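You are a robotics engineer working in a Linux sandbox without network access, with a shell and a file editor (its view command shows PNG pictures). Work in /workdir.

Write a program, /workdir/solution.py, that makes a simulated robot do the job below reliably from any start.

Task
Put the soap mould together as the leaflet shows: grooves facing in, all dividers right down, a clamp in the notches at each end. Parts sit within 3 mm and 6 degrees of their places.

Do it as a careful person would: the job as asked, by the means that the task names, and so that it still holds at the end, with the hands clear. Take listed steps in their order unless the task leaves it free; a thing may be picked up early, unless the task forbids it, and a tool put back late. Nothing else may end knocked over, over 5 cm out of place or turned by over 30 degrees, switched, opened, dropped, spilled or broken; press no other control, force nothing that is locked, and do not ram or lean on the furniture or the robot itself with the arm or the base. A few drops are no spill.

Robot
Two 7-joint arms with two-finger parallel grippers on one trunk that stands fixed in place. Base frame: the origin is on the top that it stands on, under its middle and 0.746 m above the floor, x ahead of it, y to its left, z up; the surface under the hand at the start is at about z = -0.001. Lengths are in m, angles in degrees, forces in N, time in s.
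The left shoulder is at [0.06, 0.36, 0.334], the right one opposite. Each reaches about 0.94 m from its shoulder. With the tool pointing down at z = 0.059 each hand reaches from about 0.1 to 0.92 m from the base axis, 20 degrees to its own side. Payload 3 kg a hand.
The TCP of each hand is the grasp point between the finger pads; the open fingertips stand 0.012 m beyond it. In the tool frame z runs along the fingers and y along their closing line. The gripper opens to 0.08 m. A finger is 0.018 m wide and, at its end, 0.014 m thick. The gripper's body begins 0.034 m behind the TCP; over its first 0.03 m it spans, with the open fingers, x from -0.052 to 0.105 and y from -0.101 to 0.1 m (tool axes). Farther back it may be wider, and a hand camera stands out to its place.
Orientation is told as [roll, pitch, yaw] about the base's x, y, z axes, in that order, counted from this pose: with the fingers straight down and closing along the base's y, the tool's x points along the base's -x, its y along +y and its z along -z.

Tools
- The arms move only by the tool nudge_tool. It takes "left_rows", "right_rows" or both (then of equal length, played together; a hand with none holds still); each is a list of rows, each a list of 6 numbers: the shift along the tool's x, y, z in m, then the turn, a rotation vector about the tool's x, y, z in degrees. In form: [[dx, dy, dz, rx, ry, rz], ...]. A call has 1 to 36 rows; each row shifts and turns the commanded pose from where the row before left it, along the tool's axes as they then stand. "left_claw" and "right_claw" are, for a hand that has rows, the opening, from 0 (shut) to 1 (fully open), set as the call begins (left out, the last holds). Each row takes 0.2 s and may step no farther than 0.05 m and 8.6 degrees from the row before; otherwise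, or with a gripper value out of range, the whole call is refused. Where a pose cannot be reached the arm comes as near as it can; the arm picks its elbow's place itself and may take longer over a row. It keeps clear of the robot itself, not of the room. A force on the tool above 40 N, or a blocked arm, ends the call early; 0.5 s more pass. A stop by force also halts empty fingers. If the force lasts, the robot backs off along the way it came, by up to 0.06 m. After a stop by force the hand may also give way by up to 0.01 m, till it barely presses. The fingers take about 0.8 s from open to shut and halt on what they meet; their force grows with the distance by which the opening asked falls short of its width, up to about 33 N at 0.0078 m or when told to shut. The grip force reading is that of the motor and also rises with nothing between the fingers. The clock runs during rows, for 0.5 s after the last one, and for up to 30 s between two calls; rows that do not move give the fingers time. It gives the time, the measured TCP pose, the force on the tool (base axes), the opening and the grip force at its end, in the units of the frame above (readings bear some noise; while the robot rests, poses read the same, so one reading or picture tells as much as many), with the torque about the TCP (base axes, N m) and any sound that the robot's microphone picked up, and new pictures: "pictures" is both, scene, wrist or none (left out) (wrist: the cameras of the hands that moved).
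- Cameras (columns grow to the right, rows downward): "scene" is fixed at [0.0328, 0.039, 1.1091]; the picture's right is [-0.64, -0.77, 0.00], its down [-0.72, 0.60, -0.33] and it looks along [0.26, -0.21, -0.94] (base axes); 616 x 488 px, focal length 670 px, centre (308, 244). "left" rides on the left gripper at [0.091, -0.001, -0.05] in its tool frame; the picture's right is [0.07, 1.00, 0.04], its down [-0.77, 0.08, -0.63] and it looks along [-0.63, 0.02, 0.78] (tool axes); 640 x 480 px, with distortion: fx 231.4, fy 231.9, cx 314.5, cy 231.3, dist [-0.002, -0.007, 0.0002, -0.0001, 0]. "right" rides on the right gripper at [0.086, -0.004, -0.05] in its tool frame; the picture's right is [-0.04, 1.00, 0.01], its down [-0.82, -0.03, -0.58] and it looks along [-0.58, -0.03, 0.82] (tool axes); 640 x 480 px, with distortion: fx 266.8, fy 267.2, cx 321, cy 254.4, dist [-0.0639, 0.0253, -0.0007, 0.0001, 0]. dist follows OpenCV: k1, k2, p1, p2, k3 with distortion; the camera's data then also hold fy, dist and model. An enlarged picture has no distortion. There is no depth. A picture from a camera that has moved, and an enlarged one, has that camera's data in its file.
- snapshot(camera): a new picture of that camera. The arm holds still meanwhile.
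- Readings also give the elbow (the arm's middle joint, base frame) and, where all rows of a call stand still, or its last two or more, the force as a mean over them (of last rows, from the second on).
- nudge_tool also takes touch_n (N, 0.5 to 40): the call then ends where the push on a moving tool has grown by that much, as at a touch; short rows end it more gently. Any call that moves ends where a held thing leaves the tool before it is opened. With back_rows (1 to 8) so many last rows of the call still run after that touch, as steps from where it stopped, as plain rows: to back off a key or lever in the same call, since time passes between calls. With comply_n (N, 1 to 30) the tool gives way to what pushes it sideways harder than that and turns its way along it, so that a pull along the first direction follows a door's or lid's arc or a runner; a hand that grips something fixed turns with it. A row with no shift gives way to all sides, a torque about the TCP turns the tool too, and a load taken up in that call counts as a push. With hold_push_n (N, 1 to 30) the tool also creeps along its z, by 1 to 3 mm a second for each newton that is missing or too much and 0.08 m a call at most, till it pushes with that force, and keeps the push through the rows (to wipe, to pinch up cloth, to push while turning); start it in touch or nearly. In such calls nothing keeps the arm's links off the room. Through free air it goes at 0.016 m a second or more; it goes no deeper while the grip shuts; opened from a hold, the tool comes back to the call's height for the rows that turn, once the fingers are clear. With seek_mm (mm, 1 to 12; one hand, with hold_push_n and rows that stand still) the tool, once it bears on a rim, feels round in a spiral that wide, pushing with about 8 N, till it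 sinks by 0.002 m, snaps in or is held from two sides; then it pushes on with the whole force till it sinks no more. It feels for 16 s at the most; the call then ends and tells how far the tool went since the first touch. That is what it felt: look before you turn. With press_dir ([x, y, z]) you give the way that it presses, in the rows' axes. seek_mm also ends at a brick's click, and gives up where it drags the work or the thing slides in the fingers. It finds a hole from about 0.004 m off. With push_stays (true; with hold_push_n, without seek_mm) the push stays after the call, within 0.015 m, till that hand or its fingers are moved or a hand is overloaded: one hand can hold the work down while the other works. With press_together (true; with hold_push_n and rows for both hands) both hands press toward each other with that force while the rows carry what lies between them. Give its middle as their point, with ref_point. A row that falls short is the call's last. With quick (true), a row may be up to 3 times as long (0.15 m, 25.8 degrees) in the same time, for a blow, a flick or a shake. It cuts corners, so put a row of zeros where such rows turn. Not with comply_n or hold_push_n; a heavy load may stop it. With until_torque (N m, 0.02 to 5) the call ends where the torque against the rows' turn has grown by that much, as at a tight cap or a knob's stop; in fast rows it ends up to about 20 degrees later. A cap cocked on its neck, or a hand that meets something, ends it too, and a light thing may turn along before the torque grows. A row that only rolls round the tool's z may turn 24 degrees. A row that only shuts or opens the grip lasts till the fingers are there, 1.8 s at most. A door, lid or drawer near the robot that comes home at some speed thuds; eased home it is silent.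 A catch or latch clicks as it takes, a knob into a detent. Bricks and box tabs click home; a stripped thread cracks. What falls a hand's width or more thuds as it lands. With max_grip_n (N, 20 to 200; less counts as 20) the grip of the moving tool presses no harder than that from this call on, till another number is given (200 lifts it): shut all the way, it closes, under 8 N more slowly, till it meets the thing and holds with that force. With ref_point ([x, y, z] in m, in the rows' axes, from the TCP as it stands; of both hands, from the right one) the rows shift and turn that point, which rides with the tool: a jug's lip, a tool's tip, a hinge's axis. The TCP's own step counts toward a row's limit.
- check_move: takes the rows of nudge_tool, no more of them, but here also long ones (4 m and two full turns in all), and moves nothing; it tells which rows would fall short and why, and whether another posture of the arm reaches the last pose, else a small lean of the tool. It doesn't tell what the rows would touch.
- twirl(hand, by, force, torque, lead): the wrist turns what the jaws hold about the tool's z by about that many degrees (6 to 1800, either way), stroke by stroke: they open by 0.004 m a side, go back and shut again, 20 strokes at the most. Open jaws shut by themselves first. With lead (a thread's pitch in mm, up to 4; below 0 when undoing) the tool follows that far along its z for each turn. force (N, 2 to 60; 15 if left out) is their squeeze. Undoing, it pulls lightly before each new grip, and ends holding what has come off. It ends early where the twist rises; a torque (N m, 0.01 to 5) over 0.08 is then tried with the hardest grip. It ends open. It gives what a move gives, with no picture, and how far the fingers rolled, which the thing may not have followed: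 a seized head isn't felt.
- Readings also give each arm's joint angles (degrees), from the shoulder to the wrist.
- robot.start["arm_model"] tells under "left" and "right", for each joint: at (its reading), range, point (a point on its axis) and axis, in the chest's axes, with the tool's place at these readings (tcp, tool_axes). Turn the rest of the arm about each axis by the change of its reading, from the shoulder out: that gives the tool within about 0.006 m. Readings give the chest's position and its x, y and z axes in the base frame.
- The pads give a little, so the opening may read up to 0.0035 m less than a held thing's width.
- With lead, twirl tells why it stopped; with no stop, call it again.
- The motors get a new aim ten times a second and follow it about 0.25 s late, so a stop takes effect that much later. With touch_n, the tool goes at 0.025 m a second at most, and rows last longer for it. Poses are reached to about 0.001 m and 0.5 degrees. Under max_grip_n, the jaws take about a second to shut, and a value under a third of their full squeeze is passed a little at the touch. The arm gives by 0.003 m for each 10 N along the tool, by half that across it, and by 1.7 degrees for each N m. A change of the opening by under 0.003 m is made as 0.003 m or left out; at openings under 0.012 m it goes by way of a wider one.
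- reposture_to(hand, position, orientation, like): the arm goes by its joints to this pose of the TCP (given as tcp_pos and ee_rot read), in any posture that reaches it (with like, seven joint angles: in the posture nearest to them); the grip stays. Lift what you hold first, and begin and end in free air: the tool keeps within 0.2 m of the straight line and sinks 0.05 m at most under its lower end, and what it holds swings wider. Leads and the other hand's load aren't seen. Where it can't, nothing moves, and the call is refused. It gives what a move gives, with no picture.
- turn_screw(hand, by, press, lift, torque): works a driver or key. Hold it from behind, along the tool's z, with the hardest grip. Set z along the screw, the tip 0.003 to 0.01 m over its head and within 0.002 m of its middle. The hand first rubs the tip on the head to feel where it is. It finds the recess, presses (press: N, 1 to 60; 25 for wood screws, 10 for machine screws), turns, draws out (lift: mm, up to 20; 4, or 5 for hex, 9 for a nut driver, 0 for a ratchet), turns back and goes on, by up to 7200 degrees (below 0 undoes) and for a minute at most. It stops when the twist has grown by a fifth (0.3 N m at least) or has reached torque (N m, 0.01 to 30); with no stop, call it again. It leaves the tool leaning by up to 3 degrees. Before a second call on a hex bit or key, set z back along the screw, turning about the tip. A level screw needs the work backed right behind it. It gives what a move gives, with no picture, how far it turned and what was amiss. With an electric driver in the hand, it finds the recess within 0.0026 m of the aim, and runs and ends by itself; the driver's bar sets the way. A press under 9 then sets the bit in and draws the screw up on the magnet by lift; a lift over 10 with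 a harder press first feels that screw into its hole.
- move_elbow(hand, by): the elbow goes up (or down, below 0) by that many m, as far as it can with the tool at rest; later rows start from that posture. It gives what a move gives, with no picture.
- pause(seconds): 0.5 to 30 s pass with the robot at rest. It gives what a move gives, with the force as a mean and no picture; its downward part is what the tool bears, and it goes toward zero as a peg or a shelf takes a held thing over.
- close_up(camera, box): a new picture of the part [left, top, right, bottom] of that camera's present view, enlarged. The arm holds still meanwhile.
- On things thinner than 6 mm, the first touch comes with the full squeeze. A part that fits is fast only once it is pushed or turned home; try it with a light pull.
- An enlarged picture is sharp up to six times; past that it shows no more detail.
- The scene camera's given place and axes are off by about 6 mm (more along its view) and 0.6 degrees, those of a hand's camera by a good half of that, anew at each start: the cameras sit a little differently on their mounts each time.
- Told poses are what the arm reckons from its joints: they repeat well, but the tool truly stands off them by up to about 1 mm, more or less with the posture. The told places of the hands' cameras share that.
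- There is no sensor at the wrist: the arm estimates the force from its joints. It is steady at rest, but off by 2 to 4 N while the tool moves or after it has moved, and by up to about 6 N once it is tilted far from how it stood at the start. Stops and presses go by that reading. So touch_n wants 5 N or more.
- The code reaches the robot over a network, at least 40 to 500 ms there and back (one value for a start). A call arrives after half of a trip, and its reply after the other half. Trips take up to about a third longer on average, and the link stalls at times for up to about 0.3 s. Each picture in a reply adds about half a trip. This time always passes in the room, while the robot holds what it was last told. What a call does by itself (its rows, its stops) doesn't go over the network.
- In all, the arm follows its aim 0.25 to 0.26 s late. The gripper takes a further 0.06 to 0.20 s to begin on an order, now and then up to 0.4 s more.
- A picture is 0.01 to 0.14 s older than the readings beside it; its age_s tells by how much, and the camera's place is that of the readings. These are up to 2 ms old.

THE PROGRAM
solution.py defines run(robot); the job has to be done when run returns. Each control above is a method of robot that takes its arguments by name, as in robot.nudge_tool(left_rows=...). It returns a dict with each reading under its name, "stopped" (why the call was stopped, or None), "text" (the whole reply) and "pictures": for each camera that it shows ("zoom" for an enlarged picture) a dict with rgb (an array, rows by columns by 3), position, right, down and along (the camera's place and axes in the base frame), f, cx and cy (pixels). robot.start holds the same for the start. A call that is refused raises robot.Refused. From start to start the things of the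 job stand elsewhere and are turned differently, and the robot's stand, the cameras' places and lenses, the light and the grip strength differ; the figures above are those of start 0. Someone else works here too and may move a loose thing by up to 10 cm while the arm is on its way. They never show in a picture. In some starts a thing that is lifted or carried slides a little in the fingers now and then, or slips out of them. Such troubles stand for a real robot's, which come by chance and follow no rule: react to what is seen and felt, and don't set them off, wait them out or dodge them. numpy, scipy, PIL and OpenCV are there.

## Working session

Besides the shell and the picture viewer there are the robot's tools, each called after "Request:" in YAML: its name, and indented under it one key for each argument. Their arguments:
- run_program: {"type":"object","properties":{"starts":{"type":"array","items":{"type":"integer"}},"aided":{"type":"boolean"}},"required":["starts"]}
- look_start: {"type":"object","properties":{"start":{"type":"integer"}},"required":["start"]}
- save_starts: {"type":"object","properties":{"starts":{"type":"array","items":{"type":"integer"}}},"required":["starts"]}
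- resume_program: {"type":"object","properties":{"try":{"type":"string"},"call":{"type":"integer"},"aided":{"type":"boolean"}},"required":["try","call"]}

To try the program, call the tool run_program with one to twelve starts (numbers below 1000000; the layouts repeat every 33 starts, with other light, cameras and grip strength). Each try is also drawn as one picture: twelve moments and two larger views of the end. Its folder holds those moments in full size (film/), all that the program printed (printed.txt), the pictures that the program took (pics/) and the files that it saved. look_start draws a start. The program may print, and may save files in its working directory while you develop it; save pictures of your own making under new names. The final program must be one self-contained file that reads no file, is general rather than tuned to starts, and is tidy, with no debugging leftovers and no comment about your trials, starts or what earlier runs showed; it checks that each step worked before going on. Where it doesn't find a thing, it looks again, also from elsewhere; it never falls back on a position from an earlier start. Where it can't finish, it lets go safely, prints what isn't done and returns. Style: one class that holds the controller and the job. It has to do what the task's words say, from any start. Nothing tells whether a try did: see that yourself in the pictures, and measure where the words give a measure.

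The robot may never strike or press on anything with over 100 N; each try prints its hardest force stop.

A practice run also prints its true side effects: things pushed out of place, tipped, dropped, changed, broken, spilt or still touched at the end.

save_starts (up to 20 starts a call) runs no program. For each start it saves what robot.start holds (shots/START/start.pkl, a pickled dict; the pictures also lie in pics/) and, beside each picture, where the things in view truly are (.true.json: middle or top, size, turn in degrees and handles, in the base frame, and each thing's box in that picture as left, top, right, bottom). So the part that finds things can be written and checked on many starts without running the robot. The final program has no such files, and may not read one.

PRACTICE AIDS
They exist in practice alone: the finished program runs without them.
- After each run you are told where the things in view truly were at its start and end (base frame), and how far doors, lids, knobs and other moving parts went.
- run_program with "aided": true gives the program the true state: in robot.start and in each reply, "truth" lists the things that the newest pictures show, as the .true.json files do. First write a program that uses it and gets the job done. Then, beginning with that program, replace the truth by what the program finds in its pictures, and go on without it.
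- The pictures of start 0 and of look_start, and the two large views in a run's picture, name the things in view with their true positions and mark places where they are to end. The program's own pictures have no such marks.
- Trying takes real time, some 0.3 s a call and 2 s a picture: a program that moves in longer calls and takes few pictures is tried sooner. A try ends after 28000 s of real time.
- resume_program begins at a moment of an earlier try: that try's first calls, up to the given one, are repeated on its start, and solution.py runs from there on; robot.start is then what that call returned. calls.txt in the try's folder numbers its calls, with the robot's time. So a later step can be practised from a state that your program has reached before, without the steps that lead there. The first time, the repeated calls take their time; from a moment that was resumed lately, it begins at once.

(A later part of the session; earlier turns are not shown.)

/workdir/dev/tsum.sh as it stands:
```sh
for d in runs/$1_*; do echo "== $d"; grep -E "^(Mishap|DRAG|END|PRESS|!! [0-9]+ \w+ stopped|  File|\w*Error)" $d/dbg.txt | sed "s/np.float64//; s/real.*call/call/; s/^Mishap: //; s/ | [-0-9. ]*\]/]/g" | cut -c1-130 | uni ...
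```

```bash
cd /workdir && ls && cat mk.sh && wc -l src/*.py && md5sum solution.py dev/solution_v5.py && bash dev/tsum.sh 051
```

```text
dev
mk.sh
pics
runs
shots
solution.py
src
start0
#!/bin/bash
cd /workdir
if [ "$1" = final ]; then cat src/[a-w]_*.py | grep -v '#DBG' > solution.py; else cat src/[a-x]_*.py > solution.py; fi
python -c "import ast;ast.parse(open('solution.py').read())"; wc -l solution.py; date
   326 src/a_head.py
   222 src/b_motion.py
    79 src/c_see.py
   193 src/d_fit.py
   225 src/e_find.py
   322 src/f_take.py
   181 src/g_put.py
   177 src/h_job.py
    69 src/x_dbg.py
  1794 total
9bbdeea557ccc2797cbcb522aed93774  solution.py
274572ec9056df37db7c80c095b98d6f  dev/solution_v5.py
== runs/051_start165
TOPPLED long wall;the fingers missed the long wall;TOPPLED end wall;!! 347 nudge_tool stopped in row 5 (right hand): the force on the tool passed its limit at 50 N (the readings are from after the s;the right hand doesn't get to the end wall;TOPPLED long divider;TOPPLED cross divider;TOPPLED clamp;END call 895 OK [2. 2.];
== runs/051_start168
TOPPLED long wall;!! 169 nudge_tool stopped in row 5 (left hand): the force on the tool passed its limit at 41 N (the readings are from after the st;     11 the fingers missed the long wall;!! 547 nudge_tool stopped in row 5 (left hand): the force on the tool passed its limit at 40 N (the readings are from after the st;!! 548 nudge_tool stopped in row 3 (left hand): the force on the tool passed its limit at 48 N (the readings are from after the st;the left hand doesn't get to the long wall;!! 578 nudge_tool stopped in row 5 (left hand): the force on the tool passed its limit at 42 N (the readings are from after the st;      9 the fingers missed the long wall;END call 856 BAD [[1.0, 0.0], [131.0, 180.0], [100.0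, 3.0], [286.0, 177.0], [261.0, 3.0], [222.0, 4.0], [268.0, 4.0], [314.0, 4.0];
== runs/051_start173
TOPPLED long wall;      2 the fingers missed the long wall;TOPPLED end wall;TOPPLED long divider;!! 530 reposture_to stopped (right hand): the held thing left the tool; the commanded pose is now the measured one | ['stopped (ri;the long divider has slipped out of the fingers;TOPPLED cross divider;TOPPLED clamp;the right hand doesn't get to the clamp;END call 1028 OK [1.9 0.2];
== runs/051_start178
TOPPLED long wall;the fingers missed the long wall;TOPPLED end wall;     12 the fingers missed the end wall;TOPPLED long divider;TOPPLED cross divider;TOPPLED clamp;END call 1450 OK [1.4 2. ];
== runs/051_start185
TOPPLED long wall;the fingers missed the long wall;!! 209 nudge_tool stopped in row 5 (right hand): the held thing left the tool; the commanded pose is now the measured one | ['stop;the long wall has slipped out of the fingers;      2 the fingers missed the long wall;TOPPLED end wall;no hand could take the end wall as it lay;DRAG end wall ('left', (0.3), '[341.6 -217.4 39.4]', '[29.9 2.5 0.0]') call 509;      2 no hand could take the end wall as it lay;DRAG end wall ('left', (0.3), '[349.7 -216.7 39.5]', '[2.4 -29.9 0.0]') call 577;no hand could take the end wall as it lay;TOPPLED long divider;the fingers missed the long divider;!! 773 nudge_tool stopped in row 5 (right hand): the held thing left the tool; the commanded pose is now the measured one | ['hear;the long divider has slipped out of the fingers;the fingers missed the long divider;the cross divider is not where it was;TOPPLED cross divider;TOPPLED clamp;END call 1307 OK [1.1 0. ];
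== runs/051_start190
TOPPLED long wall;!! 175 nudge_tool stopped in row 5 (right hand): the held thing left the tool; the commanded pose is now the measured one | ['stop;the long wall has slipped out of the fingers;the fingers missed the long wall;!! 317 nudge_tool stopped in row 5 (left hand): the held thing left the tool; the commanded pose is now the measured one | ['stopp;the end wall has slipped out of the fingers;TOPPLED end wall;TOPPLED long divider;TOPPLED cross divider;no hand could take the cross divider as it lay;DRAG cross divider ('left', (2.2), '[366.7 -356.3 26.6]', '[15.0 26.0 0.0]') call 747;no hand could take the cross divider as it lay;TOPPLED clamp;END call 1014 OK [1.1 0.7];
```

```bash
cd /workdir && cat src/f_take.py
```

```text
    # ---------------------------------------------------------------- taking parts

    def grips(self, kind, side=0, bite=0.019, lean=0, anywhere=False):
        """Ways to pinch a part so deep from above, or from a side so many degrees round its length.

        With a lean, the open fingers first tip the part up on its foot by that angle, from start to tool.
        """
        legs = CLAMP_LEG * MM * self.scale if kind == "clamp" else 0
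        about = pose(z=legs / 2, roll=side)
        length, width, height = abs(about[:3, :3]) @ (2 * self.shapes[kind].half - (legs, 0, legs))
        bite = min(bite, height - (0.004 if legs else 0))
        foot, neck = about @ pose(z=-height / 2), carry(about, (0, 0, (height - bite) / 2))
        righting, slant = foot @ pose(roll=lean) @ inv(foot), np.radians(abs(lean))
        usual = np.array(GRIP_X[kind]) * MM * self.scale
        spots = np.linspace(0, min(0.08, length / 2 - 0.011), 6) if anywhere else usual
        for x, tilt, yaw in grid(np.unique(np.r_[spots, -spots]), (0, -10, 10, -20, 20, -32, 32), (0, 180)):
            beyond = abs(pose(pitch=tilt)[2, :3]) @ (0.007, 0, FINGERTIP)
            tool = about @ pose(x, 0, height / 2 - bite + beyond, pitch=tilt) @ pose(yaw=yaw) @ TOOL_DOWN
            start = frame(neck - carry(righting, neck)) @ righting @ tool @ pose(z=bite / 2 * (np.cos(slant) - 1))
            yield Record(tool=tool, start=start, righting=righting, lean=lean, flat=bite == height, width=width,
                         least=max(0.001, width - (0.009 if side % 90 else 0.0035)),
                         opening=width + bite * np.sin(slant) + 0.011,
                         cost=abs(x) / 0.025 + abs(tilt) / min(8, bite / MM) + 1.5 * (x * (yaw - 90) < 0))

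    def hand_room(self, tool, opening, part):
        """How far the fingers, and the rest of the hand, stay from everything but a part."""
        balls = hand_shape(opening, fine=True)
        room = self.room_around(carry(tool, balls[:, :3]), [part]) - balls[:, 3]
        fingers = balls[:, 3] < 0.002
        return room[..., fingers].min(-1), room[..., ~fingers].min(-1)

    def reach(self, hand, tool, rise):
        """A cost, and the postures at a tool pose and straight above it; None if the arm can't move between them."""
        for low in self.postures(hand, tool, room=(-0.02, 0.02)):
            high = self.posture(hand, pose(z=rise) @ tool, low, room=(0, 0.02))
            if high is not None and abs(high - low).max() < 40:
                tight = max(0, 12 - min(joint_room(low), joint_room(high)))
                close = max(0, 0.07 - self.clearance(hand, [low, high], PARKED)[:, 1].min())
                cost = tight / 2.5 + close / 0.007 + max(0, 75 - low[3]) / 10 + abs(low[4]) / 40 + (low[2] / 70) ** 2
                return Record(cost=cost, low=low, high=high)
        return None

    def release_height(self, part, tool):
        """How far above its seat a part has to be let go for the hand to stay clear, and the hand's room there."""
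        heights = np.r_[0:5:0.5, 5:22:2] * MM
        fingers, rest = self.hand_room(frame(heights[:, None] * (0, 0, 1)) @ tool,
                                       max(0.013, 2 * self.shapes[part.kind].half[1] + 0.008), part)
        for height, room in zip(heights[fingers > 0.0012], rest[fingers > 0.0012]):
            if room > 0.003:
                return height, room
        return 0.05, 0

    def plan_seat(self, hand, part, grip, seats, limit=np.inf):
        """The easiest seat for a part held at a grip, if there is one that costs less than a limit."""
        best = None
        for seat in seats:
            for way in seat.ways:
                tool = where(self.base) @ way @ grip
                height, room = self.release_height(part, tool)
                cost = max(0, 0.02 - room) / 0.003 + height / 0.003 + 3 * seat.failures * self.random.random()
                cost += max(0, height + 0.002 - seat.narrows[-1]) / 0.0005
                if cost < limit and height < seat.narrows[-1] + 0.002:
                    bring = self.reach(hand, pose(z=height) @ tool, seat.narrows[0] + 0.05)
                    if bring and cost + bring.cost < limit:
                        limit = cost + bring.cost
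                        best = Record(cost=limit, seat=seat, way=way, postures=[bring.low, bring.high])
        return best

    @staticmethod
    def grip_styles(part, direct):
        """Costs, sides, bites and leans to try; a part that lies aslant may be tipped up or taken by its corners."""
        level = -np.degrees(np.arctan2(*where(part)[2, 1:3]))
        for side in [0] if direct else [0, 90, 180, 270]:
            lean = (level - side + 180) % 360 - 180
            on_edge = side % 180 == 0 and part.kind != "clamp"
            yield 0, side, 0.019, 0
            if on_edge:
                yield 3, side, 0.012, 0
            if on_edge and 8 < abs(lean) < 66:
                yield 2 + abs(lean) / 8, side, 0.019, lean
            if not on_edge and not direct and 3 < abs(lean) < 42:
                yield (lean / 12) ** 2, level, 0.04, 0

    def free_grips(self, part, direct):
        """The grips that point downward and have room, their costs raised where it is tight."""
        body, board = hand_shape(0)[:-4], self.table + BOARD_THICKNESS
        ground = min(self.corners(part)[:, 2].min(), board)
        for cost, *style in self.grip_styles(part, direct):
            for grip in self.grips(part.kind, *style, not direct):
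                tool = where(part) @ grip.start
                own = box_distance(carry(grip.tool, body[:, :3]), np.eye(4), self.shapes[part.kind].half) - body[:, 3]
                if tool[2, 2] > -0.55 or own.min() < 0.003:
                    continue
                fingers, rest = self.hand_room(tool, grip.opening, part)
                over_pegs = (carry(tool, body[:, :3])[:, 2] - body[:, 3]).min() - board - PEG_HEIGHT
                tips = carry(tool, hand_shape(grip.opening, fine=True)[:, :3])
                grip.cost += (cost + max(0, 0.004 - fingers) / 0.0007 + max(0, 0.015 - rest, -over_pegs) / 0.003
                              + 5 * sum(box_distance(tips, *snag).min() < 0.002 for snag in self.snags)
                              + part.failures * (1 + 3 * self.random.random()))
                if fingers < 0.002:
                    grip.opening -= min(0.0085, 0.0055 - fingers)
                    fingers, rest = self.hand_room(tool, grip.opening, part)
                if fingers > -0.0025 and rest > 0.002 and tips[:, 2].min() > ground - 0.001:
                    yield grip

    def plan_pass(self, giver, part, hold, width, seats, limit=np.inf):
        """The easiest grip for the other hand to take a held part over and seat it, if under a limit."""
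        theirs, options, best = hand_shape(width + 0.008), [], None
        for grip in self.grips(part.kind):
            own = hand_shape(grip.opening)
            apart = (norm(carry(inv(hold) @ grip.tool, own[:, :3])[:, None] - theirs[:, :3], axis=2)
                     - own[:, 3:] - theirs[:, 3]).min()
            if apart > 0.008:
                cost = PASS_COST + grip.cost + max(0, 0.045 - apart) / 0.003 + part.failures * self.random.random()
                options.append((cost, grip))
        for cost, grip in sorted(options, key=lambda option: option[0])[:20]:
            bring = cost < limit and self.plan_seat(OTHER[giver], part, grip.tool, seats, limit - cost)
            if bring:
                limit = cost + bring.cost
                best = Record(cost=limit, grip=grip)
        return best

    def plan_fetch(self, parts, seats):
        """The easiest choice of part, hand and grip: to go straight to a seat, or by way of the other hand."""
        best = None
        for direct in (True, False):
            options = [(part, grip, hand) for part in parts for grip in self.free_grips(part, direct) for hand in HANDS]
            for part, grip, hand in sorted(options, key=lambda option: option[1].cost):
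                limit = best.cost - grip.cost - (0 if direct else 2) if best else np.inf
                least = 0 if direct else PASS_COST
                fetch = limit > least and self.reach(hand, where(part) @ grip.start, 0.1)
                if fetch and limit - fetch.cost > least:
                    bring = (self.plan_seat(hand, part, grip.tool, seats, limit - fetch.cost) if direct
                             else self.plan_pass(hand, part, grip.tool, grip.width, seats, limit - fetch.cost))
                    if bring:
                        best = Record(cost=grip.cost + fetch.cost + bring.cost, part=part, grip=grip, hand=hand,
                                      over=fetch.high)
            if best and best.cost < 2 * PASS_COST:
                break
        return best

    def sight(self, hand, part):
        """Looks at a part once more from a little way off."""
        passed, before = part is self.held[OTHER[hand]], where(part)
        part.slack = slack(3, (6, 3, 3)) if passed else slack((1.5, 1.5, 0.7), (2, 0.7, 0.7))
        pictures = [self.shoot(each, [self.box_around(each, self.corners(part), 0.01)])[0]
                    for each in (HANDS if passed else [hand])]
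        self.fit(pictures, [part])
        if passed and part.quality < 0.55:
            self.regain(part)
        dbg('grasp', dsave(self, 'pick', pictures), hand, part.kind, round(part.quality, 2), part.seen, dfmt(inv(before) @ where(part)))  #DBG
        distance, angle = gap(before, where(part))
        if part.quality < 0.45 or distance > 0.015 or angle > 12:
            raise RuntimeError(f"the {part.kind} is not where it was")

    def grasp(self, hand, part, grip):
        """Closes the fingers on a part that lies free or is in the other hand."""
        self.sight(hand, part)
        to_told = self.tool[hand].told @ inv(self.tool[hand].local)
        tool = to_told @ where(part) @ grip.start
        if not any(self.glide(hand, tool @ pose(z=-0.028), opening=grip.opening, rest=3) for _ in range(2)):
            raise RuntimeError(f"the {hand} hand doesn't get to the {part.kind}")
        self.glide(hand, tool @ pose(z=0.003 * grip.flat), step=0.005 - 0.003 * grip.flat, touch_n=7)
        dbg('  grip', dfmt(grip.tool @ TOOL_DOWN), round(grip.lean), 'short', dfmt(inv(tool) @ self.told(hand)))  #DBG
        if gap(self.told(hand), tool)[0] < 0.004:
            if grip.lean:
                part.local = part.local @ grip.righting
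                self.glide(hand, to_told @ where(part) @ grip.tool, step=0.004, touch_n=10)
            self.glide(hand, rest=1, opening=0)
        else:
            self.snags += [(self.told(hand) @ pose(0, side * (grip.opening / 2 + 0.007), FINGERTIP + 0.004), 0.004)
                           for side in (-1, 1)]
        dbg('  width', self.opening(hand), round(grip.width, 4), self.reading[hand + '_grasp_force'], self.reading[hand + '_ft_force'])  #DBG
        if not grip.least < self.opening(hand) < grip.width + 0.002:
            self.glide(hand, rest=1, opening=grip.opening)
            self.glide(hand, self.told(hand) @ pose(z=-0.06))
            raise RuntimeError(f"the fingers missed the {part.kind}")
        shift = inv(grip.tool) @ inv(where(part)) @ where(self.tool[hand])
        shift = pose(shift[0, 3], 0, shift[2, 3], pitch=np.degrees(untwist(shift)[4]))
        if part is self.held[OTHER[hand]]:
            self.let_go(OTHER[hand])
        part.local, part.parent, part.width = inv(grip.tool @ shift), self.tool[hand], self.opening(hand)
        self.held[hand], part.seat, part.attempts = part, None, 0

    def let_go(self, hand, parent=None):
        """Opens the fingers a little, backs away from the part and opens them fully."""
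        part, self.held[hand] = self.held[hand], None
        hang(part, parent)
        self.glide(hand, rest=2, opening=max(0.013, part.width + 0.008))
        self.glide(hand, self.told(hand) @ pose(z=-0.03), step=0.01)
        self.glide(hand, self.told(hand) @ pose(z=-0.05))
        self.glide(hand, rest=1, opening=FULL_OPENING)

    def draw_out(self, hand):
        """Raises the gripped part a little; tells whether it had to be worked loose.

        A part that is jammed askew between pegs is levered up on one end and turned back in line with its rack.
        """
        part, at_rest = self.held[hand], self.force(hand)[2]
        home, half = where(part), self.shapes[part.kind].half

        def comes(*places):
            self.steer(hand, *places, step=0.004, rest=2)
            dbg('  pull', at_rest, self.force(hand))  #DBG
            return self.force(hand)[2] > min(-6.5, at_rest - 8)

        if comes(pose(z=0.013) @ home):
            return False
        first, askew = np.sign(self.force(hand) @ home[:3, 0] + 1e-6), skew(heading(home) - self.rack_heading)
        for end, angle in ((first, 11), (-first, 11), (first, 17), (-first, 17)) * (not self.on_base(part)):
            corner, pegs = frame(half * (end, 0, -1)), frame(half * (PEG_X * end, 0, 0))
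            levered = [home @ corner @ pose(pitch=end * angle * share) @ inv(corner) for share in (0.5, 1, 1, 1)]
            turned = levered[-1] @ pegs @ pose(yaw=-np.clip(0.8 * askew, -8, 8)) @ inv(pegs)
            if comes(*levered, turned) and comes(pose(z=0.012) @ turned):
                return True
            comes(levered[-1], home)
        comes(home)
        self.let_go(hand)
        raise RuntimeError(f"the {part.kind} is stuck")

    def pokes(self, part, spots):
        """Ways for shut fingers to come down on the first of some spots, and to go on through the others."""
        for hand, yaw, tilt in itertools.product(HANDS, range(0, 360, 45), (0, -20, 20)):
            tools = np.array(spots) @ pose(yaw=yaw, pitch=tilt) @ pose(z=FINGERTIP) @ TOOL_DOWN
            fingers, rest = self.hand_room(tools, 0, part)
            reach = rest.min() > 0.008 and self.reach(hand, tools[0], 0.08)
            if reach:
                yield Record(cost=reach.cost + abs(tilt) / 4, hand=hand, tools=tools, over=reach.high,
                             room=fingers.min())

    def plan_drag(self, part, seats):
        """A way for shut fingers to drag a part by its top to where it can be gripped, if there is one."""
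        place, half = where(part), self.shapes[part.kind].half
        core = half * grid(np.linspace(-1, 1, 15), [0], (-0.9, 0, 0.9))
        tops = carry(place, np.copysign(half, place[2, :3]) * grid((0, -0.5, 0.5), [1], [abs(place[2, 2]) > 0.7]))
        for distance, bearing in grid((0.03, 0.05, 0.075), self.random.permutation(range(0, 360, 45))):
            shifts = frame(np.linspace(0, distance, 46)[:, None] * pose(yaw=heading(place) + bearing)[:3, 0])
            room = self.room_around(carry(shifts @ place, core), [part]).min(1)
            hang(part, None, shifts[-1] @ place)
            frees = room.min() >= min(0, room[0]) and self.plan_fetch([part], seats)
            hang(part, None, place)
            options = frees and [(poke.cost - min(poke.room / MM, 4) + 3 * (i > 0) + 2 * self.random.random(), poke)
                                 for i, top in enumerate(tops)
                                 for poke in self.pokes(part, shifts[::15] @ pose(*top, yaw=heading(place)))
                                 if poke.room > 0]
            if options:
                return min(options, key=lambda option: option[0])[1]
        return None

    def drag(self, part, seats):
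        """Slides a hemmed-in part to where it has more room; it has to be found again afterwards."""
        poke = self.plan_drag(part, seats)
        dbg('DRAG', part.kind, poke and (poke.hand, round(poke.cost, 1), dfmt(poke.tools[0] @ TOOL_DOWN), dfmt(poke.tools[-1] @ inv(poke.tools[0]))), dtime())  #DBG
        if poke:
            hand, tool = poke.hand, poke.tools[0]
            self.travel(hand, poke.over)
            self.glide(hand, rest=1, opening=0)
            if self.glide(hand, pose(z=0.018) @ tool, touch_n=7):
                self.glide(hand, pose(z=-0.01) @ tool, step=0.001, touch_n=5)
                dbg('  touch', dfmt(inv(tool) @ self.told(hand)), self.force(hand), self.reading['stopped'])  #DBG
                self.glide(hand, poke.tools[-1] @ inv(tool) @ self.told(hand), step=0.003, hold_push_n=5)
                dbg('  short', dfmt(inv(poke.tools[-1]) @ self.told(hand)), self.force(hand))  #DBG
            self.forget(part)

    def fetch(self, parts, seats):
        plan = self.plan_fetch(parts, seats)
        if not plan:
            part = max(parts, key=lambda part: abs(where(part)[2, 1]) - 0.3 * part.failures)
            self.at_work, self.leads = [part], [where(part)[:3, 3]]
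            if part.failures:
                self.drag(part, seats)
            raise RuntimeError(f"no hand could take the {part.kind} as it lay")
        hand, part = plan.hand, plan.part
        dbg('FETCH', part.kind, hand, round(plan.cost, 1), 'clock', self.reading['clock'], dtime())  #DBG
        self.at_work, part.home = [part], where(part)
        self.leads = [part.home[:3, 3]]
        self.travel(hand, plan.over)
        self.grasp(hand, part, plan.grip)
        was_jammed = self.draw_out(hand)
        self.glide(hand, *[pose(z=height) @ self.told(hand) for height in (0.007, 0.014, 0.087)])
        if was_jammed:
            for thing in self.things:
                if thing.kind in COUNT and not thing.parent:
                    hang(thing, self.base)
            self.review(self.corners(self.base))

    def meeting(self, giver, grip):
        """Postures of both arms from which the free hand can advance to a grip on the other's part."""
        taker, hold = OTHER[giver], inv(self.held[giver].local)
        across = unit(grip[:3, 2] - hold[:3, 2]) * SIDE[giver]
        best = None
        for _ in range(250):
            up = -grip[:3, 2] - hold[:3, 2] + 0.4 * self.random.normal(size=3)
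            ahead = unit(np.cross(across, up))
            place = (pose(*(0.34, 0, 0.3, 0, -15, 0) + self.random.normal(size=6) * (0.05, 0.04, 0.05, 20, 25, 30))
                     @ frame(np.zeros(3), np.array([ahead, across, np.cross(ahead, across)])))
            offer = self.posture(giver, place @ hold, room=(0.04, 0.05))
            if offer is None:
                continue
            ready = self.posture(taker, place @ grip @ pose(z=-0.09), None, offer, (0.04, 0.02))
            if ready is None:
                continue
            ends = [self.posture(taker, place @ grip, ready), self.posture(giver, place @ hold @ pose(z=-0.08), offer)]
            if all(end is not None for end in ends):
                room = min(25, joint_room(ends + [ready, offer]).min())
                cost = abs(np.array(ends) - [ready, offer]).max() - 2 * room
                if best is None or cost < best[0]:
                    best = cost, offer, ready
        return best and best[1:]

    def hand_over(self, giver, seats, limit):
        """Passes a part to the other hand if that costs less than a limit; tells whether it did."""
        part, taker = self.held[giver], OTHER[giver]
        plan = self.plan_pass(giver, part, inv(part.local), part.width, seats, limit)
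        postures = plan and self.meeting(giver, plan.grip.tool)
        if postures:
            dbg('HANDOVER', part.kind, giver, np.round(postures).tolist(), dtime())  #DBG
            self.travel(giver, postures[0])
            self.travel(taker, postures[1], False)
            self.grasp(taker, part, plan.grip)
        return bool(postures)
```

```bash
cd /workdir && cat src/a_head.py
```

```text
"""Assembles the soap mould with two arms.

Every thing is a box with box-shaped cuts.  The hand cameras find the things from 3-D line
segments and track them by fitting their edges.  One hand carries a part while the other
watches from the side, so that the part is lined up with its grooves before it goes down.

A part's x runs along its length, y through its thickness (grooves on +y) and z up.
"""
import itertools
from types import SimpleNamespace as Record

import cv2
import numpy as np
from numpy.linalg import inv, norm
from scipy.ndimage import gaussian_filter1d
from scipy.spatial.transform import Rotation

MM = 0.001
HANDS = ("left", "right")
OTHER = {"left": "right", "right": "left"}
SIDE = {"left": 1, "right": -1}

# The arms.
JOINT_RANGE = np.array([[-164, 164], [-99, 99], [-164, 164], [6, 174], [-164, 164], [-33, 179], [-209, 119]], float)
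JOINT_SIGN = {"left": np.array([-1, 1, -1, 1, -1, 1, -1.0]), "right": np.ones(7)}
SHOULDER = {hand: np.array([0.06, 0.36 * SIDE[hand], 0.334]) for hand in HANDS}
UPPER_ARM = np.array([0.0825, 0, 0.316])
FOREARM = np.array([-0.0825, 0, 0.384])
WRIST = np.array([-0.088, 0, 0.207])
PARKED = np.array([-1, -36, -34, 146, -21, 66, -21.0])
CAMERA_POLE = [((-0.02, 0, 0.05), (0.093, 0.03, 0.057)), ((0, 0, 0.03), (0.055, 0.055, 0.04)),
               ((-0.08, 0, 0.6), (0.102, 0.025, 0.6))]
# The arms keep to the table, which ends this far behind the leaflet.
TABLE_END = 0.19
TOOL_DOWN = np.diag([-1.0, 1, -1, 1])
FULL_OPENING = 0.08
FINGERTIP = 0.012

# The things, in mm before their common scale is measured: size, then (middle, size) of each cut.
THROUGH = 999
BEVEL = 0.5
SLOT_Y, SLOT_DEPTH = 67.5, 8
CROSS_X, END_X, CLAMP_X = 47.5, 97.5, 118
GROOVE_DEPTH, NOTCH_DEPTH, CLAMP_LEG = 4, 6, 16
RIM, SLIT = 42, 26
DESIGN = {
    "base": ((290, 176, 20), [((0, y, 10), (272, 13, 2 * SLOT_DEPTH)) for y in (-SLOT_Y, SLOT_Y)]),
    "long wall": ((270, 12, 50),
                  [((x, 6, 0), (4.2, 2 * GROOVE_DEPTH, THROUGH)) for x in (-CROSS_X, 0, CROSS_X)]
                  + [((x, 6, 0), (11.4, 2 * GROOVE_DEPTH, THROUGH)) for x in (-END_X, END_X)]
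                  + [((x, 0, 25), (17.2, THROUGH, 2 * NOTCH_DEPTH)) for x in (-CLAMP_X, CLAMP_X)]),
    "end wall": ((130, 10, 42), [((0, 5, 0), (4.2, 2 * GROOVE_DEPTH, THROUGH))]),
    "long divider": ((192, 3, 52), [((x, 0, 26), (4.2, THROUGH, 53)) for x in (-CROSS_X, 0, CROSS_X)]),
    "cross divider": ((130, 3, 52), [((0, 0, -26), (4.2, THROUGH, 53))]),
    "clamp": ((158, 16, 28), [((0, 0, -14), (148, THROUGH, 2 * CLAMP_LEG))]),
    "leaflet": ((420, 4, 297), []),
}
COUNT = {"long wall": 2, "end wall": 2, "long divider": 1, "cross divider": 3, "clamp": 2}
# The board that the job stands on, and the pairs of pegs on it: their height (m) and place (in half lengths of a part).
BOARD_THICKNESS, PEG_HEIGHT, PEG_X = 0.011, 0.011, 0.6
RACKED = ("long wall", "end wall", "long divider", "cross divider")
# Where along its length a part may be gripped.
GRIP_X = {"long wall": (0, 25, 50, 72), "end wall": (0, 20, 38), "long divider": (0, 24, 48, 68),
          "cross divider": (20, 30, 42), "clamp": (0, 22, 42, 56)}
# As a part goes in: how far its first end leads, and how far that end keeps from its wall at first.
ENTRY = {"long wall": (6, 0.5), "end wall": (6, 1.5), "long divider": (6, 1.5),
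         "cross divider": (3, 0), "clamp": (12, -1.5)}
# A part that stands this high (m) in its seat is not yet right down.
HIGH = 0.0016
# What passing a part to the other hand adds to the cost of a plan.
PASS_COST = 8
MOST_STEPS, MOST_MISHAPS, MOST_PRESSES = 120, 25, 3
# The range of (red - blue) / (red + blue) of each thing.
TINT = {"base": (0.05, 1), "long wall": (0.18, 1), "end wall": (0.18, 1), "long divider": (-1, -0.08),
        "cross divider": (-0.15, 0.3), "clamp": (-0.2, 0.3), "leaflet": (-1, 1)}


def turn(axis, angle):
    """Rotation matrices about a coordinate axis, by angles in radians."""
    angle = np.asarray(angle, float)
    matrix = np.zeros(angle.shape + (3, 3))
    i, j = (axis + 1) % 3, (axis + 2) % 3
    matrix[..., axis, axis] = 1
    matrix[..., i, i] = matrix[..., j, j] = np.cos(angle)
    matrix[..., j, i] = np.sin(angle)
    matrix[..., i, j] = -np.sin(angle)
    return matrix


def frame(position, axes=np.eye(3)):
    position = np.asarray(position, float)
    matrix = np.zeros(position.shape[:-1] + (4, 4))
    matrix[..., :3, :3], matrix[..., :3, 3], matrix[..., 3, 3] = axes, position, 1
    return matrix


def pose(x=0.0, y=0.0, z=0.0, roll=0.0, pitch=0.0, yaw=0.0):
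    return frame((x, y, z), Rotation.from_euler("xyz", (roll, pitch, yaw), degrees=True).as_matrix())


def twist(vector):
    return frame(vector[:3], Rotation.from_rotvec(vector[3:]).as_matrix())


def untwist(matrix):
    return np.r_[matrix[:3, 3], Rotation.from_matrix(matrix[:3, :3]).as_rotvec()]


def gap(a, b):
    """Distance and angle (degrees) between two poses."""
    step = untwist(inv(a) @ b)
    return norm(step[:3]), np.degrees(norm(step[3:]))


def heading(place):
    return np.degrees(np.arctan2(place[1, 0], place[0, 0]))


def skew(angle):
    """How far an angle is from the nearest quarter turn."""
    return (angle + 45) % 90 - 45


def carry(matrix, points):
    """Points moved by one pose, or by each of several."""
    shift = matrix[:3, 3] if matrix.ndim == 2 else matrix[..., None, :3, 3]
    return np.asarray(points, float) @ np.swapaxes(matrix[..., :3, :3], -1, -2) + shift


def unit(vectors):
    return vectors / (norm(vectors, axis=-1, keepdims=True) + 1e-12)


def grid(*values):
    return np.array(list(itertools.product(*values)), float)


def slack(shift, angle):
    """Standard deviations of a pose, from mm and degrees."""
    return np.r_[np.broadcast_to(shift, 3) * MM, np.radians(np.broadcast_to(angle, 3))]


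def box_distance(points, place, half):
    over = np.moveaxis(abs(carry(inv(place), points)) - half, -1, 0).copy()
    return norm(np.maximum(over, 0), axis=0) + np.minimum(over.max(0), 0)


def arm_shape(hand, joints):
    """Tool poses, and centres and radii of balls that cover the arm from its foot to its wrist."""
    angles = np.radians(np.atleast_2d(joints)) * JOINT_SIGN[hand]
    axes = [turn(2, 0 * angles[:, 0])]
    for i in range(7):
        axes.append(axes[-1] @ turn(2 - i % 2, angles[:, i]))
    shoulder = SHOULDER[hand]
    elbow = shoulder + axes[3] @ UPPER_ARM
    wrist = elbow + axes[4] @ FOREARM
    balls = [(shoulder, 0, -30, 0, -310, 105), (shoulder, 0, 0, 0, -190, 70), (shoulder, 1, 0, -20, -100, 75),
             (shoulder, 1, 0, -65, 0, 68), (shoulder, 1, 0, 65, 0, 68), (shoulder, 2, 0, 20, 100, 72),
             (shoulder, 3, 0, 0, 200, 65), (elbow, 3, 0, 50, 0, 68), (elbow, 3, 0, -50, 0, 68),
             (elbow, 4, -75, 0, 85, 65), (wrist, 5, 0, 0, -210, 62), (wrist, 5, 0, -55, -120, 50),
             (wrist, 5, 0, -75, 0, 62), (wrist, 5, 0, 0, 0, 58), (wrist, 6, -88, 0, -35, 55),
             (wrist, 6, -88, 0, 25, 52)]
    centres = np.stack([origin + axes[i] @ (x, y * SIDE[hand], z) * MM for origin, i, x, y, z, _ in balls], 1)
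    return frame(wrist + axes[6] @ WRIST, axes[7]), centres, np.array([ball[-1] for ball in balls]) * MM


def hand_shape(opening, fine=False):
    """Balls (x, y, z, radius) that cover the gripper and its camera, in the tool frame."""
    inner = opening / MM / 2
    balls = [grid([0], np.linspace(-78, 78, 7), [-61, -85], [29]), grid([0], [-94, 94], [-46], [12]),
             [(0, 0, -130, 48), (-42, -42, -128, 32), (-42, 42, -128, 32), (96, 0, -58, 24), (55, 0, -80, 14)]]
    if fine:
        for z in np.arange(11, -36, -4.0):
            outer = inner + 13 + min(12, 0.3 * (11 - z))
            across = np.linspace(inner + 1, outer, 4)
            balls.append(grid([-8, -4, 0, 4, 8], np.r_[across, -across], [z], [1]))
    else:
        balls += [grid([0], [-inner - 8, inner + 8], [1], [14]), grid([0], [-inner - 13, inner + 13], [-20], [16])]
    return np.vstack(balls) * MM


def solve_arm(hand, tool):
    """All joint angles that put the tool at a pose, the last joint taken in steps."""
    q7 = np.radians(np.arange(*JOINT_RANGE[6], 2.0)) * JOINT_SIGN[hand][6]
    axes6 = tool[:3, :3] @ turn(2, -q7)
    reach = tool[:3, 3] - axes6 @ WRIST - SHOULDER[hand]
    a, b = norm(UPPER_ARM), norm(FOREARM)
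    found = []
    with np.errstate(invalid="ignore"):
        q4 = (np.arccos(((reach ** 2).sum(1) - a * a - b * b) / (2 * a * b))
              + np.arctan2(UPPER_ARM[0], UPPER_ARM[2]) - np.arctan2(FOREARM[0], FOREARM[2]))
        reach4 = turn(1, -q4) @ UPPER_ARM + FOREARM
        reach6 = np.einsum("nji,nj->ni", axes6, reach)
        bend = np.arccos(reach4[:, 2] / np.hypot(reach6[:, 0], reach6[:, 2]))
        for branch in (1, -1):
            q6 = branch * bend - np.arctan2(reach6[:, 0], reach6[:, 2])
            reach5 = np.einsum("nij,nj->ni", turn(1, q6), reach6)
            q5 = np.pi * (reach4[:, 0] < 0) - np.arctan2(reach5[:, 1], reach5[:, 0])
            axes3 = axes6 @ turn(1, -q6) @ turn(2, -q5) @ turn(1, -q4)
            for way in (1, -1):
                q = np.c_[np.arctan2(way * axes3[:, 1, 2], way * axes3[:, 0, 2]), way * np.arccos(axes3[:, 2, 2]),
                          np.arctan2(way * axes3[:, 2, 1], -way * axes3[:, 2, 0]), q4, q5, q6]
                found.append(np.degrees(np.c_[(q + np.pi) % (2 * np.pi) - np.pi, q7]) * JOINT_SIGN[hand])
        joints = np.vstack(found)
        twists = abs(joints[:, ::2].T)
        return joints[(joint_room(joints) > 1.5) & (twists[0] + twists[1] < 185)
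                      & (twists[1] < 120) & (twists[2] < 145)]


def adjust_arm(hand, joints, tool):
    """The joint angles near given ones that put the tool at a pose, as a list of one or none."""
    for _ in range(16):
        tools = arm_shape(hand, joints + np.eye(8, 7, -1) * 0.01)[0]
        miss = untwist(inv(tools[0]) @ tool)
        if norm(miss) < 1e-4:
            return joints[None]
        change = inv(tools[0]) @ tools[1:] / 0.01
        slopes = np.c_[change[:, :3, 3], change[:, (2, 0, 1), (1, 2, 0)]].T
        free = np.ones(7)
        for _ in range(2):
            step = np.linalg.pinv(slopes * free, 1e-3) @ miss
            wish = joints + step / max(1, abs(step).max() / 15)
            allowed = wish.clip(JOINT_RANGE[:, 0] + 1, JOINT_RANGE[:, 1] - 1)
            free = wish == allowed
        joints = allowed
    return np.zeros((0, 7))


def joint_room(joints):
    return np.minimum(joints - JOINT_RANGE[:, 0], JOINT_RANGE[:, 1] - joints).min(-1)


def solid(size, cuts, piece=10):
    """A box less its cuts: the boxes, and its edges in short pieces with the normals of their two faces."""
    half = np.array(size) / 2
    cuts = np.array(cuts, float).reshape(-1, 2, 3)
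    low, high = cuts[:, 0] - cuts[:, 1] / 2, cuts[:, 0] + cuts[:, 1] / 2
    planes = [np.unique(np.clip(np.r_[low[:, a], high[:, a], -half[a], half[a]], -half[a], half[a])) for a in range(3)]
    cells = np.stack(np.meshgrid(*[(p[1:] + p[:-1]) / 2 for p in planes], indexing="ij"), -1)[..., None, :]
    filled = np.pad(~((cells > low) & (cells < high)).all(-1).any(-1), 1)
    pieces, eye = [], np.eye(3)
    for a, b, c in ((0, 1, 2), (1, 2, 0), (2, 0, 1)):
        along = filled.transpose(a, b, c)[1:-1]
        for j, k in itertools.product(range(len(planes[b])), range(len(planes[c]))):
            last = 0
            for around, stretch in itertools.groupby(tuple(x.ravel()) for x in along[:, j:j + 2, k:k + 2]):
                first, last = last, last + len(list(stretch))
                around = np.reshape(around, (2, 2)).astype(int)
                if around.sum() % 2:
                    start, end = planes[a][first] + 0.7, planes[a][last] - 0.7
                    marks = np.linspace(start, end, int(np.ceil((end - start) / piece)) + 1)
                    pieces += [np.r_[eye[a] * (u + v) / 2 + eye[b] * planes[b][j] + eye[c] * planes[c][k],
                                     eye[a] * (v - u) / 2, eye[b] * (around[0].sum() - around[1].sum()),
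                                     eye[c] * (around[:, 0].sum() - around[:, 1].sum()), around.sum() == 1]
                               for u, v in zip(marks, marks[1:])]
    pieces = np.array(pieces)
    return Record(half=half * MM, low=np.r_[[-half], low] * MM, high=np.r_[[half], high] * MM,
                  middle=pieces[:, :3] * MM, arm=pieces[:, 3:6] * MM, face1=pieces[:, 6:9], face2=pieces[:, 9:12],
                  convex=pieces[:, 12] > 0)


def crosses(points, eye, place, low, high):
    """Whether the lines from points to an eye pass through the first box, other than within a later one."""
    back = inv(place)
    start = carry(back, points).T.copy()[:, None]
    way = carry(back, eye)[:, None, None] - start + 1e-12
    a, b = (low.T[..., None] - start) / way, (high.T[..., None] - start) / way
    enter, leave = np.minimum(a, b).max(0, initial=0), np.maximum(a, b).min(0, initial=1)
    return (enter[0] < leave[0]) & ~((enter[1:] <= enter[0] + 1e-9) & (leave[1:] >= leave[0] - 1e-9)).any(0)


def link(local, parent=None, **more):
    """A pose to be estimated, which may ride on another."""
    return Record(key=object(), local=local, parent=parent, **more)


def where(node):
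    return node.local if node.parent is None else where(node.parent) @ node.local


def lineage(node):
    return [] if node is None else [node] + lineage(node.parent)


def hang(node, parent, place=None):
    """Lets a node ride on another parent, at its present or a given place."""
    place = where(node) if place is None else place
    node.local, node.parent = place if parent is None else inv(where(parent)) @ place, parent


def place_all(nodes, poses):
    for node, local in zip(nodes, poses):
        node.local = local


class MouldAssembler:
    """The controller of both arms and the job.  A step that fails raises RuntimeError."""

    def __init__(self, robot):
        self.robot = robot
        self.reading = robot.start
        self.random = np.random.default_rng(0)
        self.lens = {hand: robot.start["pictures"][hand] for hand in HANDS}
        self.told_mount = {hand: inv(self.told(hand)) @ self.camera_of(self.lens[hand]) for hand in HANDS}
        self.mount = {hand: link(self.told_mount[hand], slack=slack(3.5, 0.5)) for hand in HANDS}
        self.tool = {hand: link(self.told(hand), told=self.told(hand), slack=slack(0.5, 0.12)) for hand in HANDS}
        self.held = dict.fromkeys(HANDS)
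        self.things = []
        self.base = None
        self.seats = []
        self.leads = []
        self.lost_course = np.zeros(3)
        self.snags = []
        self.rack_heading = 0
        self.at_work = []
        self.steps = 0
        self.table = 0.005
        self.bench = pose(0.55)
        self.set_scale(0.97)

    def set_scale(self, scale):
        self.scale = scale
        self.shapes = {kind: solid(size, cuts, 25) if kind == "leaflet"
                       else solid(np.array(size) * scale, np.array(cuts) * scale, 10 * scale)
                       for kind, (size, cuts) in DESIGN.items()}
```

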